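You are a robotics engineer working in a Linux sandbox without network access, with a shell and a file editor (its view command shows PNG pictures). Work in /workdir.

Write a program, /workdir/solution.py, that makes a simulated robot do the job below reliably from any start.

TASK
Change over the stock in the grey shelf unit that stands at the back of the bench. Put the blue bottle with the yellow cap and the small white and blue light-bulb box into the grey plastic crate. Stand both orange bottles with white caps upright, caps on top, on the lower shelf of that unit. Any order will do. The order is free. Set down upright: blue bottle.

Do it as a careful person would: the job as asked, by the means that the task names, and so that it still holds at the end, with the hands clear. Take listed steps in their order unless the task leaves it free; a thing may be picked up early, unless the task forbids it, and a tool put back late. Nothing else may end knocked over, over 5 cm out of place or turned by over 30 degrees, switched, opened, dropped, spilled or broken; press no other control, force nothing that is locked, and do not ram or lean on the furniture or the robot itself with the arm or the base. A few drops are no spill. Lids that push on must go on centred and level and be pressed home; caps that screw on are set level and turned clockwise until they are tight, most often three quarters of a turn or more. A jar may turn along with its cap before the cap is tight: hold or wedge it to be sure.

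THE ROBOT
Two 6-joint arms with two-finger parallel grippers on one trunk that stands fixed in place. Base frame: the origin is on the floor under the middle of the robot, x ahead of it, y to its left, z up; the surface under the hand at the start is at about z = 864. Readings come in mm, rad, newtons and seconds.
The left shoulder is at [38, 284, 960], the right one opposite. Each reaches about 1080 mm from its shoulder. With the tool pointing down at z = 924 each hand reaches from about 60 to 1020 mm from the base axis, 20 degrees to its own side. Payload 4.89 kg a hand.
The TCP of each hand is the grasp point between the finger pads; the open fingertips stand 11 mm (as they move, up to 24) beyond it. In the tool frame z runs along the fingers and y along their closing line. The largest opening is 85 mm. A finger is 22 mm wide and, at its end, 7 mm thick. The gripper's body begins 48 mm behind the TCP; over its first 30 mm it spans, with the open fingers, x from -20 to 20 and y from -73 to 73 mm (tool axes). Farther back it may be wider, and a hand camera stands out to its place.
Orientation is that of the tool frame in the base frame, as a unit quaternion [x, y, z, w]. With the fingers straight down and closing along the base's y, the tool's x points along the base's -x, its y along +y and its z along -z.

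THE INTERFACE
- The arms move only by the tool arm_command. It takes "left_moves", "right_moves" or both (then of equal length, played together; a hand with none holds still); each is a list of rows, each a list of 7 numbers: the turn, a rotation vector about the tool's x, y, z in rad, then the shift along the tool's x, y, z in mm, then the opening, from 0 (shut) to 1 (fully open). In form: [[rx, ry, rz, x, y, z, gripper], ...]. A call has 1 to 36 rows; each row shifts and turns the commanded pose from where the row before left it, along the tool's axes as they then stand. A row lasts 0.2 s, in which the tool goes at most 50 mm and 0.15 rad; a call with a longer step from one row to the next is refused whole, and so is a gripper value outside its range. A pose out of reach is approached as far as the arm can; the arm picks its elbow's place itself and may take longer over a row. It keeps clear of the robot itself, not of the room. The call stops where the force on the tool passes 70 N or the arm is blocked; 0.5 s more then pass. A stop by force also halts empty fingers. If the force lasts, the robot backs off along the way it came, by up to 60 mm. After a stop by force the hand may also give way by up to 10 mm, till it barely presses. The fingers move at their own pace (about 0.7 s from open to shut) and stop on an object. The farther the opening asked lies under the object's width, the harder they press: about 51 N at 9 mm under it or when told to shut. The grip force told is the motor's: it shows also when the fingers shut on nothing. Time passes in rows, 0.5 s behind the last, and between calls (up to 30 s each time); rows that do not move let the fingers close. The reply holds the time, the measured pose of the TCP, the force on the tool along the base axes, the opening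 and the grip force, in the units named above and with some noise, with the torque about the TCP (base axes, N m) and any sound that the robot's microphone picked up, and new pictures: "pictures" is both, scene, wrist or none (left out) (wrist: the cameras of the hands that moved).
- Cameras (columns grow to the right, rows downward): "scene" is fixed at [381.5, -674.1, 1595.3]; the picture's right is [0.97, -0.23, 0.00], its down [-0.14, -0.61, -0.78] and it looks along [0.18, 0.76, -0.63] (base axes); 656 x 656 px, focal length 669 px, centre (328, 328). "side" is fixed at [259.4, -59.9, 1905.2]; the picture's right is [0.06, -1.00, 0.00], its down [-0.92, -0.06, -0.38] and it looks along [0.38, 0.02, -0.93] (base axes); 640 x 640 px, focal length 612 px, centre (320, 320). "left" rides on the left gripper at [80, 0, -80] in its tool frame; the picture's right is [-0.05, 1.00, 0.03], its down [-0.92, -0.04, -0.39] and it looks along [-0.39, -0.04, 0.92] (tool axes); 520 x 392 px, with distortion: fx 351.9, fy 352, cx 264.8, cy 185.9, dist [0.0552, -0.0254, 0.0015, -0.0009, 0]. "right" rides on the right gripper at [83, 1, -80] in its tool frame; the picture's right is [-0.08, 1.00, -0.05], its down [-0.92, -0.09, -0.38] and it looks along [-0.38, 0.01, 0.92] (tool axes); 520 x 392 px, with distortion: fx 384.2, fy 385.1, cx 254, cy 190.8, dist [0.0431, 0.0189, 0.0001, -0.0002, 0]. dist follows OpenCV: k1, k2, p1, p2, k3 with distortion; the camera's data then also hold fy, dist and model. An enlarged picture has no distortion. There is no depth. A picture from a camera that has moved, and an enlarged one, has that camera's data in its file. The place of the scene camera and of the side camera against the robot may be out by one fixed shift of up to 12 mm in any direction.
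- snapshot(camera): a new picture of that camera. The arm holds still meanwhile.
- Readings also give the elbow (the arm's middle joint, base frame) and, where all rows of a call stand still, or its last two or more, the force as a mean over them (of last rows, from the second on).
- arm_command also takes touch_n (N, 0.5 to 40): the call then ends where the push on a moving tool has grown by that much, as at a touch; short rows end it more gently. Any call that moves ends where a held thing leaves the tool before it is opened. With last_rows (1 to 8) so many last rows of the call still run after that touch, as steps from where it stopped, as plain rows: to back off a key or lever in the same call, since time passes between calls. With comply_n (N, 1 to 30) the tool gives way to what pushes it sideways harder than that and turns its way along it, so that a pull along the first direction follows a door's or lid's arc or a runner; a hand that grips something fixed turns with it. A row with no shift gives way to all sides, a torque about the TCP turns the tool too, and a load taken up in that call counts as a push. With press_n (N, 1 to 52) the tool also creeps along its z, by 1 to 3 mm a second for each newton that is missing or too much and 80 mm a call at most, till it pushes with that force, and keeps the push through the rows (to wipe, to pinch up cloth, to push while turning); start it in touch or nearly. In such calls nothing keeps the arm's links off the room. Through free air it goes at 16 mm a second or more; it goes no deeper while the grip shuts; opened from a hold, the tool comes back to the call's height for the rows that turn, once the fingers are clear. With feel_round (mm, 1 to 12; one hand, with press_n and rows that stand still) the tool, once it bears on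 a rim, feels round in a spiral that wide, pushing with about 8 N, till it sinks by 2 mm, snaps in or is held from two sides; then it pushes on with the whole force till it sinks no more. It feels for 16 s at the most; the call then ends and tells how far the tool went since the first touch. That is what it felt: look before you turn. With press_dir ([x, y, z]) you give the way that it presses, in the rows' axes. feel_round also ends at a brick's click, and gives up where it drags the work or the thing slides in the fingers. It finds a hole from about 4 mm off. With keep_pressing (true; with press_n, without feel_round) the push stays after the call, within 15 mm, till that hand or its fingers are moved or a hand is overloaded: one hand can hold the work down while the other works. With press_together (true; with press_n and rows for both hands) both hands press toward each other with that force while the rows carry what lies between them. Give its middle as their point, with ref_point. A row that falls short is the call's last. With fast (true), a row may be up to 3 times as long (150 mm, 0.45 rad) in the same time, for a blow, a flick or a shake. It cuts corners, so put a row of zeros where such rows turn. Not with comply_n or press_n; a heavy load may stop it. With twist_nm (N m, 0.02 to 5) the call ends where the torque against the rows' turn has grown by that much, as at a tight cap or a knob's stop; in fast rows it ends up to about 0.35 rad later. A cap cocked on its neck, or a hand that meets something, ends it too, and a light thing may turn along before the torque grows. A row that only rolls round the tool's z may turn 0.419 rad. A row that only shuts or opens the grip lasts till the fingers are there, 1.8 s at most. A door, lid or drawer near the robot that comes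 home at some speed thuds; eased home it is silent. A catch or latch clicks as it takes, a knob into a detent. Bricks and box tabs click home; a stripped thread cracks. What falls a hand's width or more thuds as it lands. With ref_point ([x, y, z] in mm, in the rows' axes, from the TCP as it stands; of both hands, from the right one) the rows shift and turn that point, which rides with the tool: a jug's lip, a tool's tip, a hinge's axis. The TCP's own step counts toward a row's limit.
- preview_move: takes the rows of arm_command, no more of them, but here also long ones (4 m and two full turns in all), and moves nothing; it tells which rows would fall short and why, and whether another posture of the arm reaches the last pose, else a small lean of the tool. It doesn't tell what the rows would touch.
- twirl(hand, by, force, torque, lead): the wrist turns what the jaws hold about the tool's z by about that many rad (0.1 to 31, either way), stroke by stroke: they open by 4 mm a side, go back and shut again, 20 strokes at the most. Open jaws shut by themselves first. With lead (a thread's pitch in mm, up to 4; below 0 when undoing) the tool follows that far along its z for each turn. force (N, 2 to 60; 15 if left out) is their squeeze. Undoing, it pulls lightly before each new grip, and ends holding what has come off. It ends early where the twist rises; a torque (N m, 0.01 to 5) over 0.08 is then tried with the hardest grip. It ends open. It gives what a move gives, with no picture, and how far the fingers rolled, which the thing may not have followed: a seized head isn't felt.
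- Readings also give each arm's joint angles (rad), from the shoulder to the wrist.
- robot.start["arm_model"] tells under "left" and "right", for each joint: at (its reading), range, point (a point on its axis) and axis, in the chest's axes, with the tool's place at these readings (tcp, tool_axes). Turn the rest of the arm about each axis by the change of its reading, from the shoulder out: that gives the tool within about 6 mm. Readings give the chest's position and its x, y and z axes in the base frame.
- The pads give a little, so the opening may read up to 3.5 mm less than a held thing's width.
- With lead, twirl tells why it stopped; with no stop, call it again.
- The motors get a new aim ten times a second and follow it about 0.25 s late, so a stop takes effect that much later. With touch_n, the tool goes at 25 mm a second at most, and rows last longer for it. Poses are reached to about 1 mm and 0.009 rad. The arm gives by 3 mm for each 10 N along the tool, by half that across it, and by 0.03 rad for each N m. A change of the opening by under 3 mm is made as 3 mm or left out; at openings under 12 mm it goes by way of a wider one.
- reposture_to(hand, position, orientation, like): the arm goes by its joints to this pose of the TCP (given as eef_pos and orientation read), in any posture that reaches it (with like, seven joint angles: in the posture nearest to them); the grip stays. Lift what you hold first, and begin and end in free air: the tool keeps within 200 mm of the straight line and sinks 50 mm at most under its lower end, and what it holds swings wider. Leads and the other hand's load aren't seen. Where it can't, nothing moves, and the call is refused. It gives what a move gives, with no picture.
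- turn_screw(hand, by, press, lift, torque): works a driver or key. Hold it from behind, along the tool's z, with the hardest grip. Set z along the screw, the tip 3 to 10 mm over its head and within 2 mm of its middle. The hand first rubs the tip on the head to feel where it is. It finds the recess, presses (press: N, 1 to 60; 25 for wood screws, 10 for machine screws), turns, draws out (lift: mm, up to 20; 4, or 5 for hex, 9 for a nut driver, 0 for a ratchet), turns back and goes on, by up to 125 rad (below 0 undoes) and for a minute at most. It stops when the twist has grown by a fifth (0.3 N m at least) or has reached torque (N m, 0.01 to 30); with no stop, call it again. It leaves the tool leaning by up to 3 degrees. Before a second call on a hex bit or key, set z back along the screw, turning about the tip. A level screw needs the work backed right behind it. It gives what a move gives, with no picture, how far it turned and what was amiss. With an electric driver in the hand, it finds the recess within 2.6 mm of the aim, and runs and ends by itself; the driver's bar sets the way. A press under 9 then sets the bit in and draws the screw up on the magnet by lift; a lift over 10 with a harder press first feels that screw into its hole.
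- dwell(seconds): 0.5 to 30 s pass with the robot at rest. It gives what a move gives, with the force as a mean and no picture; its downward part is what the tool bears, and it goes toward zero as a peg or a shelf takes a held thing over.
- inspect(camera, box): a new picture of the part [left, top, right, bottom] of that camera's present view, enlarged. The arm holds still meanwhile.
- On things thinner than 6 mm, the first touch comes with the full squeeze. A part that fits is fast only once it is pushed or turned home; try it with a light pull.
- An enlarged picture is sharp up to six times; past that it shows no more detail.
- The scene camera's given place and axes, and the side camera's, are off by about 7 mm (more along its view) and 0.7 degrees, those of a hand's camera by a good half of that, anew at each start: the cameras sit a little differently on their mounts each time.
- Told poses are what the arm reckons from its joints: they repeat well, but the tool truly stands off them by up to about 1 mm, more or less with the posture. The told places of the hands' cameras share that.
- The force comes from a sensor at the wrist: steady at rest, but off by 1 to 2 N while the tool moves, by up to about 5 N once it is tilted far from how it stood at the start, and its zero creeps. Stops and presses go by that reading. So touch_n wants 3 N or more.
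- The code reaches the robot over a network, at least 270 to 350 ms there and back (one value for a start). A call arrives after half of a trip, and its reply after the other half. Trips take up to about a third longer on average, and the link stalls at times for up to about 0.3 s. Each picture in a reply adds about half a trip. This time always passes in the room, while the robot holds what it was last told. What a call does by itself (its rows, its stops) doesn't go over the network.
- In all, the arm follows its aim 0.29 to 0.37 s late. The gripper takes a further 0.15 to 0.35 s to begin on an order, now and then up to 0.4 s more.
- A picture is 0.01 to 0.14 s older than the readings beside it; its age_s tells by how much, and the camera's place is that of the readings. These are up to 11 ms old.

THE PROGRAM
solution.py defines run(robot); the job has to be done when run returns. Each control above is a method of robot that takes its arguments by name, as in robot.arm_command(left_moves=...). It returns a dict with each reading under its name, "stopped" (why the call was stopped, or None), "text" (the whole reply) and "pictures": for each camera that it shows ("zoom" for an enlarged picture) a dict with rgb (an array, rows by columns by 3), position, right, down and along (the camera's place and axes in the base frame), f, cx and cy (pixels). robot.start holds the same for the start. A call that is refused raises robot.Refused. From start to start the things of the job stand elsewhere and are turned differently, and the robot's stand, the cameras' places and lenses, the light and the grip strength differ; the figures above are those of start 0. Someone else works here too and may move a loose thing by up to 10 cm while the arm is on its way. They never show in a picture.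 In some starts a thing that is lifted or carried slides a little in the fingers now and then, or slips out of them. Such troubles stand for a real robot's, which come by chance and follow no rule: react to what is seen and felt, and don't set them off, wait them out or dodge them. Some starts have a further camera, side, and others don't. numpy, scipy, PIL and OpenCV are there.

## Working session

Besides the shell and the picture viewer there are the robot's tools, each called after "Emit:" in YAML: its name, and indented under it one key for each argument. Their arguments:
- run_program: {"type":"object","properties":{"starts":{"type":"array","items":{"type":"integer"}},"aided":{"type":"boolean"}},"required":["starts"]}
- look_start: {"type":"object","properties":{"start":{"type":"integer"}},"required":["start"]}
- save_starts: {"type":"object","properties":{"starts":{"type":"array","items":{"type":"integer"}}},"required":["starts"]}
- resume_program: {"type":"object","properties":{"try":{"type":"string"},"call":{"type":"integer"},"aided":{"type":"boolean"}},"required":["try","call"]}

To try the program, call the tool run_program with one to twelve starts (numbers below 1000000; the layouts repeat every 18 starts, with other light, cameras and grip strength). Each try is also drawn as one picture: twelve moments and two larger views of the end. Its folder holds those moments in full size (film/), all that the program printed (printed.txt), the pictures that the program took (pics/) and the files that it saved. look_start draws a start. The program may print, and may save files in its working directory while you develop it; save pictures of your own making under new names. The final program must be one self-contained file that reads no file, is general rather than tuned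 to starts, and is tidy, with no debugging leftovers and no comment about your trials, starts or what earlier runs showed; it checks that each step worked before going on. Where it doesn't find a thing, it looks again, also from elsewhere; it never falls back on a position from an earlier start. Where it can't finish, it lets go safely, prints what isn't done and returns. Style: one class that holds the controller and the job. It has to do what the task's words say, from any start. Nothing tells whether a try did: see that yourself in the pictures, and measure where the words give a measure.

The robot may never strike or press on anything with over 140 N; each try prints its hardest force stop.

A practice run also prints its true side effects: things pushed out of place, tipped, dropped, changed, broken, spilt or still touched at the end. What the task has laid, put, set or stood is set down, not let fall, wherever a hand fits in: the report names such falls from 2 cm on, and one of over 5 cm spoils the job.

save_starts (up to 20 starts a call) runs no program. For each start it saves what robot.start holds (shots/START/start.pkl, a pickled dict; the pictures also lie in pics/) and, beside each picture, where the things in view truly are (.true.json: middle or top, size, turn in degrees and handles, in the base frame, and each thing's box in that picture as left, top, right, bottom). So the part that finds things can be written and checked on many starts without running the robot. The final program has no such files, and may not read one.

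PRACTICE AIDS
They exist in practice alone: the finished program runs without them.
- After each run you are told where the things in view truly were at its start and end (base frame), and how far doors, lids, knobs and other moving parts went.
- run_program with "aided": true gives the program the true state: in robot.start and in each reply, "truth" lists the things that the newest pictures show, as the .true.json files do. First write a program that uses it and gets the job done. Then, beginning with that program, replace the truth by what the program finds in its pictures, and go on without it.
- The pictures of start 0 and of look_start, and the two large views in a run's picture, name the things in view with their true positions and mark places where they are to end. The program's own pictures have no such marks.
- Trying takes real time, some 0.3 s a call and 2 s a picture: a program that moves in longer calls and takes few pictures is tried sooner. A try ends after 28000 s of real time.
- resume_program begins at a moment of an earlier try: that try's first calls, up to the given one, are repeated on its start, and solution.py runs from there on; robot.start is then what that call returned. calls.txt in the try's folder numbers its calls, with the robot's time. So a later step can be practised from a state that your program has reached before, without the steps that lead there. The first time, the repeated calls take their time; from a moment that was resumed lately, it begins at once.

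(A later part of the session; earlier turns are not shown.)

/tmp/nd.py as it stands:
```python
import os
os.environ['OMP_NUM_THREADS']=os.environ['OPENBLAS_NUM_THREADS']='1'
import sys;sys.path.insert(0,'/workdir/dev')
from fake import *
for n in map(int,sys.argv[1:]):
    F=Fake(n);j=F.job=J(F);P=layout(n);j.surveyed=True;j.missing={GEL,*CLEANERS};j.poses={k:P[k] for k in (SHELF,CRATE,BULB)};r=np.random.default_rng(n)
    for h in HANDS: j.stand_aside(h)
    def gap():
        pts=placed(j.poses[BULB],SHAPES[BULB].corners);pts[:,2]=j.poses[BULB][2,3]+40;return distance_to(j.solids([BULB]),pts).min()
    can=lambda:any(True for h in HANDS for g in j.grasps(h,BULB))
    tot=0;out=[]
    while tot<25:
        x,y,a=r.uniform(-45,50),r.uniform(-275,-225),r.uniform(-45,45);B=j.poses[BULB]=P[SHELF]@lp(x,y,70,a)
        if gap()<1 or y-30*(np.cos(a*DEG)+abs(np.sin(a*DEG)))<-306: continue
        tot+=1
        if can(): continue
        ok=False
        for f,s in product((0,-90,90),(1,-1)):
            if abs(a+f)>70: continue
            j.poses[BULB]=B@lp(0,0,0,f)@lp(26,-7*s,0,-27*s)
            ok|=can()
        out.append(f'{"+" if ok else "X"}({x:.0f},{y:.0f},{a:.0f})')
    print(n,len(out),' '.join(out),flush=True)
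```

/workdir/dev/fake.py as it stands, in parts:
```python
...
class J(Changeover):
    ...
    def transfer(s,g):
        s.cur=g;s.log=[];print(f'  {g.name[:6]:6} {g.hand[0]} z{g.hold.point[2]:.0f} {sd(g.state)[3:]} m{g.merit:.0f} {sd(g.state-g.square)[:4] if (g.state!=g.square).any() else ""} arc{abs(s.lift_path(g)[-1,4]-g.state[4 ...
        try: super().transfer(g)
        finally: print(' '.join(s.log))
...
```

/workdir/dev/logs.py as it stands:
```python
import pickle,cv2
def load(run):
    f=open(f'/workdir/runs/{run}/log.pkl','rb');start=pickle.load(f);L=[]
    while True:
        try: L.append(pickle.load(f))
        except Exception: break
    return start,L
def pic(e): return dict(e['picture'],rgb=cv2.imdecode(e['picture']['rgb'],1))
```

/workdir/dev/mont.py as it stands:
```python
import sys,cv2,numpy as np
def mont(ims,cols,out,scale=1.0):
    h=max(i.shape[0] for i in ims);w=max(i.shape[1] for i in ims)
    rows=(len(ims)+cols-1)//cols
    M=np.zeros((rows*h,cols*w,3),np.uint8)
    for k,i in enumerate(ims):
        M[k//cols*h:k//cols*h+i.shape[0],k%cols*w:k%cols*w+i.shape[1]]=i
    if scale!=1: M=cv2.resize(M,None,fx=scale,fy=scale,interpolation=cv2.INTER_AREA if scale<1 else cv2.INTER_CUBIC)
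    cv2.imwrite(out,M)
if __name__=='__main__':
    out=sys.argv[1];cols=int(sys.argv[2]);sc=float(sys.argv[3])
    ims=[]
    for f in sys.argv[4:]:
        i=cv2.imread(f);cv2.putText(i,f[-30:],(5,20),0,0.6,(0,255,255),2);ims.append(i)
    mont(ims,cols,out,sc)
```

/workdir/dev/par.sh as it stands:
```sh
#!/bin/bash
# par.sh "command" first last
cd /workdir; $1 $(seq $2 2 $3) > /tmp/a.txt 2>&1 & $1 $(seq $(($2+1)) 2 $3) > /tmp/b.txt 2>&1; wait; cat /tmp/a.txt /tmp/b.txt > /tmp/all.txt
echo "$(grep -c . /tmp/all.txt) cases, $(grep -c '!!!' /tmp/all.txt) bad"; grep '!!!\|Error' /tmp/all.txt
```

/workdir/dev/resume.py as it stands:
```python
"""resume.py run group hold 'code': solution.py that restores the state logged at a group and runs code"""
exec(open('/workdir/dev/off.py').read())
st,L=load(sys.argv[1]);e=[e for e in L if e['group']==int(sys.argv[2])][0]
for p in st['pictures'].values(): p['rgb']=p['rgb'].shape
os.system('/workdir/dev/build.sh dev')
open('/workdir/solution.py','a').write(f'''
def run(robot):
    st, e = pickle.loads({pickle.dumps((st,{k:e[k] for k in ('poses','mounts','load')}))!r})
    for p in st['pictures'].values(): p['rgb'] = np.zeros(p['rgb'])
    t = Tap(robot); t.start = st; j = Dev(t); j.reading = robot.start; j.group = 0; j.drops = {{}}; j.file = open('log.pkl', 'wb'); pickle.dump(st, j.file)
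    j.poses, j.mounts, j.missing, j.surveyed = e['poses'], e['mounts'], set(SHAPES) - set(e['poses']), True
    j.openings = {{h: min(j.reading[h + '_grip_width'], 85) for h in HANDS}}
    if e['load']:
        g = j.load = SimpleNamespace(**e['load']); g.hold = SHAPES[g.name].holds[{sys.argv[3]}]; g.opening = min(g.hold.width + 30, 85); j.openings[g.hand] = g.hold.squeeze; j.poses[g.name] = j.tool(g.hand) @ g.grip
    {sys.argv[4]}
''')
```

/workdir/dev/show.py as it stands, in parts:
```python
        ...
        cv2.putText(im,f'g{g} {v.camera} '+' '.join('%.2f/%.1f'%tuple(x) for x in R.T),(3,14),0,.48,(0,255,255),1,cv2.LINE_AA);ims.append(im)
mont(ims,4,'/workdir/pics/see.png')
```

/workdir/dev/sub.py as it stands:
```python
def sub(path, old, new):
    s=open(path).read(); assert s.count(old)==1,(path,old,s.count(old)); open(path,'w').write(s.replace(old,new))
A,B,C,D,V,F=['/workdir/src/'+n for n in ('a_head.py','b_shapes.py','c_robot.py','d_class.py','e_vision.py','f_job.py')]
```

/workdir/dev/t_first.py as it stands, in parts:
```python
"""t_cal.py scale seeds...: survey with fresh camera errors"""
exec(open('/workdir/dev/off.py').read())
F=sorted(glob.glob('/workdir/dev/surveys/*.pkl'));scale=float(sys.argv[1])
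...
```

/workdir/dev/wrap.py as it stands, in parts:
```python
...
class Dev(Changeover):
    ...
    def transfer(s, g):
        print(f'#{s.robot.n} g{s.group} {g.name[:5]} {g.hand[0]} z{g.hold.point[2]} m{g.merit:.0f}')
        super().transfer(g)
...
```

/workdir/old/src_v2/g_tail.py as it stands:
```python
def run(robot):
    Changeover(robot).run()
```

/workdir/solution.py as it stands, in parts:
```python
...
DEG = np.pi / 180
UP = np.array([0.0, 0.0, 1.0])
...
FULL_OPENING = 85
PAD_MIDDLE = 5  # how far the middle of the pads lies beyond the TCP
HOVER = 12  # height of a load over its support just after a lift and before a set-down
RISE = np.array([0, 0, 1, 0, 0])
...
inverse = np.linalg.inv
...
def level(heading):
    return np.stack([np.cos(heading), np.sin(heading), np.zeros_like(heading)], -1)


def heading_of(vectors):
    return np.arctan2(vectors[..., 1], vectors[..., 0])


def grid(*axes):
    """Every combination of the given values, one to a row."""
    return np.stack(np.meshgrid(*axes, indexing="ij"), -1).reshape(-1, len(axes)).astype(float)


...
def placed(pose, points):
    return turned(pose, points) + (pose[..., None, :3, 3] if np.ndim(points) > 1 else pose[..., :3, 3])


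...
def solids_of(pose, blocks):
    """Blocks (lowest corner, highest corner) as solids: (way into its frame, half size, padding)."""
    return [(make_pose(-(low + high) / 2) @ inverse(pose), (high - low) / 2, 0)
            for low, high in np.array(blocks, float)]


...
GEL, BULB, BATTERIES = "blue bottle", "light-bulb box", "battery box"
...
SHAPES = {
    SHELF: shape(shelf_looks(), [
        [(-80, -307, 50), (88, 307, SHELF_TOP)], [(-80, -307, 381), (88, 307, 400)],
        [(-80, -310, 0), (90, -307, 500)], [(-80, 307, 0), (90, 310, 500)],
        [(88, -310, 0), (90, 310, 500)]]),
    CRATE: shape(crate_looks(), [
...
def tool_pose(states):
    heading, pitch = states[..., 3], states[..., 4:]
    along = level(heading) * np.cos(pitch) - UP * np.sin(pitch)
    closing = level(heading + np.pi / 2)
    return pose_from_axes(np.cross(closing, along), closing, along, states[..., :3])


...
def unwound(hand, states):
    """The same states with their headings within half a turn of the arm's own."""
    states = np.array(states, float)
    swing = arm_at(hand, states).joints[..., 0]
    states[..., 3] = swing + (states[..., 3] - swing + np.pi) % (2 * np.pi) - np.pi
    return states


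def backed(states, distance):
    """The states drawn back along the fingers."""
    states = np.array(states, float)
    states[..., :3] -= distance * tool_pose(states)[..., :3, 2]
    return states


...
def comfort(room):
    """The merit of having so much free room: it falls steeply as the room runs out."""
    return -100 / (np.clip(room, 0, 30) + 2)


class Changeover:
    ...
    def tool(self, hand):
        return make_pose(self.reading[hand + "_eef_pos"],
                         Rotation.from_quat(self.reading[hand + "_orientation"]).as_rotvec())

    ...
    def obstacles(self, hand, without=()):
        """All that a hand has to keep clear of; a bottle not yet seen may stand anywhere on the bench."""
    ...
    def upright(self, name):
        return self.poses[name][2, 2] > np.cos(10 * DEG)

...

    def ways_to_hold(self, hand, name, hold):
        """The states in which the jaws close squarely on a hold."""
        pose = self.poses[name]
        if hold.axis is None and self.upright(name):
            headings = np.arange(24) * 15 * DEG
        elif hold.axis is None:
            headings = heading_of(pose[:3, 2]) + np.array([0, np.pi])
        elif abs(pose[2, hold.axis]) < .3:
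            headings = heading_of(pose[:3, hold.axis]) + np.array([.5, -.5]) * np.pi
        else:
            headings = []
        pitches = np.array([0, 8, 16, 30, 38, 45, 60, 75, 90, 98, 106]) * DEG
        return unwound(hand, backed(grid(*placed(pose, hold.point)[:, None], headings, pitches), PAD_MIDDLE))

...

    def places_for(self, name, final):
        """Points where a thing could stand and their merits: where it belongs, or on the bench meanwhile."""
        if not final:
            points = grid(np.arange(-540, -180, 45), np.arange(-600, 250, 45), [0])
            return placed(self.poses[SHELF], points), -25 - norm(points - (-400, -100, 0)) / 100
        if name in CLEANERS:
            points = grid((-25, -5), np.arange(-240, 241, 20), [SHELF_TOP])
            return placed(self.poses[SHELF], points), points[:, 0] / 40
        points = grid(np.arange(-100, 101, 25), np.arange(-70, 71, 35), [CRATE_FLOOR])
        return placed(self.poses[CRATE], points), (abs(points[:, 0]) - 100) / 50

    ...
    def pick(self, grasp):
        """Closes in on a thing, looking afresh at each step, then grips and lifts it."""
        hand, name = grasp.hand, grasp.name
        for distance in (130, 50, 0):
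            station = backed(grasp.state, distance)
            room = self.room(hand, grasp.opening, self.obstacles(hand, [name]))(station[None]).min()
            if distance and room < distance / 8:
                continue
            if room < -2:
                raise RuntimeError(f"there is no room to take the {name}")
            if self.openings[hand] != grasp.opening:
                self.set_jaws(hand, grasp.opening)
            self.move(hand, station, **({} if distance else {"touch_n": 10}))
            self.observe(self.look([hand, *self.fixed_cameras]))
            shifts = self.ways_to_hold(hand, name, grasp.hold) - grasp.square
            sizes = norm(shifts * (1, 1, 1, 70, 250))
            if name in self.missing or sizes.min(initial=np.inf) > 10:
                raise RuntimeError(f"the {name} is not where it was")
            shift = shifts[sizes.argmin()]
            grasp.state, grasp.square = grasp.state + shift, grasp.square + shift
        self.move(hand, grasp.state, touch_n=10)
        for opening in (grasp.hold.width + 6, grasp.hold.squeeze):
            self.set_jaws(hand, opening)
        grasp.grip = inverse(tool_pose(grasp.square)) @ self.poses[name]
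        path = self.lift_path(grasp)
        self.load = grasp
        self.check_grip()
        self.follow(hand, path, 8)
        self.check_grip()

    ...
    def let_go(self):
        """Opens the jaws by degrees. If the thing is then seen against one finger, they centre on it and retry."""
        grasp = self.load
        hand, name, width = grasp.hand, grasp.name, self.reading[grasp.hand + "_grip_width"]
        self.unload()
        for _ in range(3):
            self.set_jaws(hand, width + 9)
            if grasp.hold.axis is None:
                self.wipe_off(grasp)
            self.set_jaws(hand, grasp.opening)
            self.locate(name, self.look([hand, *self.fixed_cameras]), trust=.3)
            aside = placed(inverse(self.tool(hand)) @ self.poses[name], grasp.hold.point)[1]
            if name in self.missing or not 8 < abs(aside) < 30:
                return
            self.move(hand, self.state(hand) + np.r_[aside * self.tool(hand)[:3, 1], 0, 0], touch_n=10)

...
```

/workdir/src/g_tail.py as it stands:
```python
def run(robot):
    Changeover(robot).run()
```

```bash
cd /workdir && python3 - <<'E'
exec(open('/workdir/dev/off.py').read())
st,L=load('037_start2035');ims=[]
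for e in L:
    if e['camera']=='right' and e['group'] in (5,13,18,19,21,22,23,10):
        im=cv2.resize(np.uint8(255*(pic(e)['rgb'][...,::-1]/255)**.7),(325,245));cv2.putText(im,f"g{e['group']} w{e['reading']['right_grip_width']}",(3,16),0,.55,(0,255,255),2);ims.append(im)
mont(ims,4,'/workdir/pics/see.png')
E
```

```text
(no output)
```

View /workdir/pics/see.png

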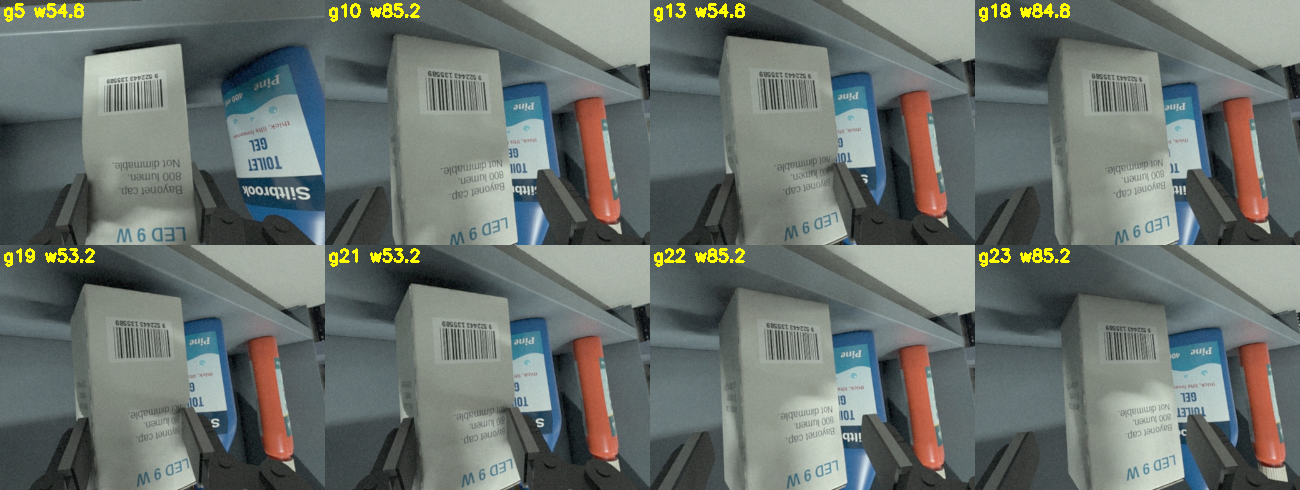

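```bash
cd /workdir && cat > /tmp/ed.py <<'E'
exec(open('/workdir/dev/sub.py').read())
s=open(F).read();a=s.index('    def ways_to_hold');b=s.index('    def places_for')
s=s[:a]+'''    def ways_to_hold(self, hand, name, hold, turn):
        """The states in which the jaws are centred on a hold, turned so far from square to it."""
        pose = self.poses[name]
        if hold.axis is None and self.upright(name):
            headings = np.arange(24) * 15 * DEG
        elif hold.axis is None:
            headings = heading_of(pose[:3, 2]) + np.array([0, np.pi])
        elif abs(pose[2, hold.axis]) < .3:
            headings = heading_of(pose[:3, hold.axis]) + np.array([.5, -.5]) * np.pi + turn
        else:
            headings = []
        pitches = np.array([0, 8, 16, 30, 38, 45, 60, 75, 90, 98, 106]) * DEG
        return unwound(hand, backed(grid(*placed(pose, hold.point)[:, None], headings, pitches), PAD_MIDDLE))

    def grasps(self, hand, name):
        """The grasps that a hand has room for: the best three for each hold and pitch.

        In a tight place the hand may come a little to one side, and take the box at a slant."""
        others, itself = self.obstacles(hand, [name]), solids_of(self.poses[name], SHAPES[name].blocks)
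        skews = grid((0, 8, -8), np.array([0, 14, -14, 24, -24] if name == BULB else [0]) * DEG)
        for hold in SHAPES[name].holds:
            centred = np.vstack([self.ways_to_hold(hand, name, hold, turn) for _, turn in skews])
            asides, turns = np.repeat(skews, len(centred) // len(skews), 0).T
            states = centred + np.pad(asides[:, None] * level(centred[:, 3] + np.pi / 2), ((0, 0), (0, 2)))
            opening = min(hold.width + 30, FULL_OPENING)
            fits = self.room(hand, opening, itself)(states).min(1) > 1.5
            centred, states, asides, turns = (part[fits] for part in (centred, states, asides, turns))
            room = self.room(hand, opening, others)
            stages = states, states + (HOVER + 5) * RISE, backed(states, 40)
            gaps = np.array([room(stage).min(1) for stage in stages])
            free = gaps[:2].min(0) > 2
            merits = hold.merit - abs(asides) / 8 - 65 * turns ** 2
            merits += np.average(comfort(gaps), 0, (3, 2, 1)) + gaps.sum(0) / 500
            for pitch in np.unique(states[free, 4]):
                alike = np.flatnonzero(free & (states[:, 4] == pitch))
                for best in alike[np.argsort(-merits[alike])[:3]]:
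                    yield SimpleNamespace(name=name, hand=hand, hold=hold, opening=opening, merit=merits[best],
                                          state=states[best], centred=centred[best], turn=turns[best],
                                          grip=inverse(tool_pose(centred[best])) @ self.poses[name])

'''+s[b:]
open(F,'w').write(s)
sub(F,'self.ways_to_hold(hand, name, grasp.hold) - grasp.square','self.ways_to_hold(hand, name, grasp.hold, grasp.turn) - grasp.centred')
sub(F,'grasp.state, grasp.square = grasp.state + shift, grasp.square + shift','grasp.state, grasp.centred = grasp.state + shift, grasp.centred + shift')
sub(F,'tool_pose(grasp.square)','tool_pose(grasp.centred)')
sub(F,'placed(inverse(self.tool(hand)) @ self.poses[name], grasp.hold.point)[1]','placed(inverse(self.tool(hand)) @ self.poses[name] - grasp.grip, grasp.hold.point * UP)[1]')
E
python3 /tmp/ed.py; grep -n "square" src/*.py | cut -c1-110; sed -i 's/g\.square/g.centred/g; s/ arc{abs/ t{g.turn\/DEG:.0f} arc{abs/' dev/fake.py; sed -i "s/m{g.merit:.0f}')/m{g.merit:.0f}' + f' turn {g.turn\/DEG:.0f}' * bool(g.turn))/" dev/wrap.py
dev/par.sh "python3 /tmp/nd.py" 0 17 >/dev/null; echo "infeasible $(grep -o '[+X](' /tmp/all.txt | wc -l) of 450"
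python3 dev/resume.py 034_start2035 22 0 "global SK
    for x, y, yaw in ((25, -248, 8), (10, -256, 0), (0, -262, -8), (0, 0, 0)):
        if not y: break
        ALL = grid((0, 8, -8), np.array([0, 14, -14, 24, -24]) * DEG); SK = ALL if y < -250 else grid([0], [-24 * DEG])
        L = inverse(j.poses[SHELF]) @ j.poses[BULB]; print('box', L[:2, 3], round(heading_of(L[:3, 0]) / DEG + 45) % 90 - 45)
        G = [g for h in HANDS for g in j.grasps(h, BULB) if abs(g.hold.point[:2]).max() and g.hold.point[2] == 85 and .2 < g.state[4] < .7 and g.turn < -.3]
        if not G: print('none'); break
        g = max(G, key=lambda g: g.merit); h = g.hand; j.pick(g); s0 = j.state(h); j.observe(j.look(j.cameras))
        L = inverse(j.poses[SHELF]) @ j.poses[BULB]; t = s0.copy(); t[3] += (yaw * DEG - heading_of(L[:3, 0]) + np.pi / 4) % (np.pi / 2) - np.pi / 4
        t[:2] += (placed(j.poses[SHELF], np.array([x, y, 0])) - placed(tool_pose(t) @ g.grip, 60 * UP))[:2]; print(h, g.merit, sd(t), j.present_room(h)(t[None]).min())
        j.move(h, t); j.attempt(j.set_down); g.opening = 72; j.let_go(); j.withdraw(h); j.take_stock()
    SK = ALL; L = inverse(j.poses[SHELF]) @ j.poses[BULB]; print('box', L[:2, 3], round(heading_of(L[:3, 0]) / DEG + 45) % 90 - 45)
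    for _ in range(3):
        g = not j.done(BULB) and j.plan(BULB)
        if g: j.transfer(g); j.stand_aside(g.hand); j.take_stock()
    print(j.done(BULB))"; sed -i 's/skews = grid((0, 8, -8).*/skews = SK/' solution.py
```

```text
src/b_shapes.py:45:    Sections are (z, half width, half thickness, squareness, colour); the label on both
src/f_job.py:21:        """The states in which the jaws are centred on a hold, turned so far from square to it
infeasible 12 of 450
1488 solution.py
```

Emit:
resume_program:
  try: "034_start2035"
  call: 87
  aided: true

```text
start 2035: the program ran to its end; ended at 269 s after 48 calls; force stops 0; side effects: none; picture: runs/038_start2035/film.png
truly, at the start (base frame, mm): bathroom cleaner bottle middle [499.0, 226.0, 889.0], turned -139.0 degrees; lower display shelf top [973.0, 130.0, 925.0], turned -86.0 degrees; boxed bulb middle [938.0, 21.0, 982.0], turned 108.0 degrees; tote top [535.0, 247.0, 867.0], turned -51.0 degrees; toilet gel bottle middle [958.0, 130.0, 1019.0], turned -18.0 degrees; bathroom cleaner bottle middle [594.0, 25.0, 968.0], turned 24.0 degrees; bathroom cleaner cap middle [594.0, 25.0, 1069.0], turned 24.0 degrees; grey tote middle [535.0, 247.0, 910.0], turned -51.0 degrees; battery box middle [517.0, -225.0, 875.0], turned -86.0 degrees; bathroom cleaner cap middle [566.0, 149.0, 889.0], turned -139.0 degrees; print key middle [840.0, -331.0, 956.0], slid to -0.0 (shut 0.0, open 2.0); clear key middle [844.0, -386.0, 956.0], slid to -0.0 (shut 0.0, open 2.0)
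truly, at the end (base frame, mm): bathroom cleaner bottle middle [934.0, 325.0, 1038.0], turned -101.0 degrees; lower display shelf top [973.0, 130.0, 925.0], turned -86.0 degrees; boxed bulb middle [593.0, 230.0, 924.0]; tote top [535.0, 247.0, 867.0], turned -51.0 degrees; toilet gel bottle middle [958.0, 130.0, 1019.0], turned -18.0 degrees; bathroom cleaner bottle middle [594.0, 25.0, 968.0], turned 24.0 degrees; hand soap box middle [740.0, 861.0, 1340.0], turned -134.0 degrees
truly, parts that move: print key slides from 0 (shut) to 2 (open) mm: -0 at the start, -0 to -0 on the way, -0 at the end; clear key slides from 0 (shut) to 2 (open) mm: -0 at the start, -0 to -0 on the way, -0 at the end; labeller roll lid turns from 0 (shut) to 105 (open) degrees: -0 at the start, -0 to -0 on the way, -0 at the end; left bench drawer slides from 0 (shut) to 330 (open) mm: 0 at the start, 0 to 0 on the way, 0 at the end
box [ -41.8 -105.6] 14
none
box [ -41.8 -105.6] 14
#0 g0 light r z85 m-9
True
```

```bash
cd /workdir; ls; ls src dev old; wc -l src/*; cat dev/build.sh; cat dev/all.sh; diff -r src old/src_v2
```

```text
dev
old
pics
runs
shots
solution.py
src
start0
dev:
all.sh
base.py
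build.sh
cal.pkl
cal0.py
cal1.py
calib_truth.py
check.py
fake.py
grasps.py
hist.py
ik0.py
logs.py
mc.py
mk_surveys.py
mont.py
off.py
par.sh
prev.py
probe.sh
rect.py
resid.py
resume.py
see.py
show.py
stats.py
sub.py
surveys
t_cal.py
t_first.py
t_obs.py
t_rel.py
t_shelf.py
tr.py
tri.py
v0.py
wrap.py

old:
a_head.py
b_shapes.py
final_v1.py
final_v2.py
src_v1
src_v2

src:
a_head.py
b_shapes.py
c_robot.py
d_class.py
e_vision.py
f_job.py
g_tail.py
  166 src/a_head.py
  165 src/b_shapes.py
  112 src/c_robot.py
  249 src/d_class.py
  314 src/e_vision.py
  365 src/f_job.py
    2 src/g_tail.py
 1373 total
#!/bin/bash
# usage: build.sh final|dev|aided
cd /workdir
cat src/[a-f]_*.py > solution.py
case $1 in
 final) cat src/g_tail.py >> solution.py;;
 dev) sed 's/@AIDED@/False/' dev/wrap.py >> solution.py;;
 drops) sed 's/@AIDED@/False/; s/DROPS = False/DROPS = True/' dev/wrap.py >> solution.py;;
 aided) sed 's/@AIDED@/True/' dev/wrap.py >> solution.py;;
esac
python3 -c "import ast;ast.parse(open('/workdir/solution.py').read())" && wc -l solution.py
#!/bin/bash
# offline planning check: all.sh first last
export OMP_NUM_THREADS=1 OPENBLAS_NUM_THREADS=1; cd /workdir
python3 dev/fake.py $(seq $1 2 $2) > /tmp/a.txt 2>&1 &  python3 dev/fake.py $(seq $(($1+1)) 2 $2) > /tmp/b.txt 2>&1; wait
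cat /tmp/a.txt /tmp/b.txt | grep -v "changed over" | grep -v -E " m-([0-9]|1[0-9]|2[0-2]) [^/]*$" | sed "s/arc[01] //; s/  */ /g; s/\['battery box'\]//" | tr '\n' '|' | sed 's/|==/\n/g'
diff -r src/f_job.py old/src_v2/f_job.py
20,21c20,21
<     def ways_to_hold(self, hand, name, hold, turn):
<         """The states in which the jaws are centred on a hold, turned so far from square to it."""
---
>     def ways_to_hold(self, hand, name, hold):
>         """The states in which the jaws close squarely on a hold."""
28c28
<             headings = heading_of(pose[:3, hold.axis]) + np.array([.5, -.5]) * np.pi + turn
---
>             headings = heading_of(pose[:3, hold.axis]) + np.array([.5, -.5]) * np.pi
37c37
<         In a tight place the hand may come a little to one side, and take the box at a slant."""
---
>         In a tight place the hand may come a little to one side or turned; its jaws then set the thing straight."""
39d38
<         skews = grid((0, 8, -8), np.array([0, 14, -14, 24, -24] if name == BULB else [0]) * DEG)
41,43c40,45
<             centred = np.vstack([self.ways_to_hold(hand, name, hold, turn) for _, turn in skews])
<             asides, turns = np.repeat(skews, len(centred) // len(skews), 0).T
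<             states = centred + np.pad(asides[:, None] * level(centred[:, 3] + np.pi / 2), ((0, 0), (0, 2)))
---
>             skews = [(0, 0, 0), (8, 0, -1), (-8, 0, -1)]
>             if hold.axis is not None and self.upright(name):
>                 skews += [(0, 14 * DEG, -3), (0, -14 * DEG, -3)]
>             squares = np.repeat(self.ways_to_hold(hand, name, hold), len(skews), 0)
>             aside, turn, merits = np.resize(skews, (len(squares), 3)).T
>             states = squares + np.c_[aside[:, None] * level(squares[:, 3] + np.pi / 2), turn, 0 * turn]
46c48
<             centred, states, asides, turns = (part[fits] for part in (centred, states, asides, turns))
---
>             squares, states, merits = squares[fits], states[fits], merits[fits]
51,52c53
<             merits = hold.merit - abs(asides) / 8 - 65 * turns ** 2
<             merits += np.average(comfort(gaps), 0, (3, 2, 1)) + gaps.sum(0) / 500
---
>             merits = merits + hold.merit + np.average(comfort(gaps), 0, (3, 2, 1)) + gaps.sum(0) / 500
56,58c57,59
<                     yield SimpleNamespace(name=name, hand=hand, hold=hold, opening=opening, merit=merits[best],
<                                           state=states[best], centred=centred[best], turn=turns[best],
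<                                           grip=inverse(tool_pose(centred[best])) @ self.poses[name])
---
>                     yield SimpleNamespace(
>                         name=name, hand=hand, hold=hold, opening=opening, merit=merits[best], state=states[best],
>                         square=squares[best], grip=inverse(tool_pose(squares[best])) @ self.poses[name])
76,77d76
<         lean = 18 * DEG if name == BULB else 0  # from this the box falls back on its foot
<         pitch = np.clip(near[4], pitch_for(up) - lean, pitch_for(up) + lean)
83c82
<         turns = grid([0], [0], [0], np.arange(24) * 15 * DEG, [pitch])
---
>         turns = grid([0], [0], [0], np.arange(24) * 15 * DEG, [pitch_for(up)])
200c199
<             shifts = self.ways_to_hold(hand, name, grasp.hold, grasp.turn) - grasp.centred
---
>             shifts = self.ways_to_hold(hand, name, grasp.hold) - grasp.square
205c204
<             grasp.state, grasp.centred = grasp.state + shift, grasp.centred + shift
---
>             grasp.state, grasp.square = grasp.state + shift, grasp.square + shift
209c208
<         grasp.grip = inverse(tool_pose(grasp.centred)) @ self.poses[name]
---
>         grasp.grip = inverse(tool_pose(grasp.square)) @ self.poses[name]
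266c265
<             aside = placed(inverse(self.tool(hand)) @ self.poses[name] - grasp.grip, grasp.hold.point * UP)[1]
---
>             aside = placed(inverse(self.tool(hand)) @ self.poses[name], grasp.hold.point)[1]
```

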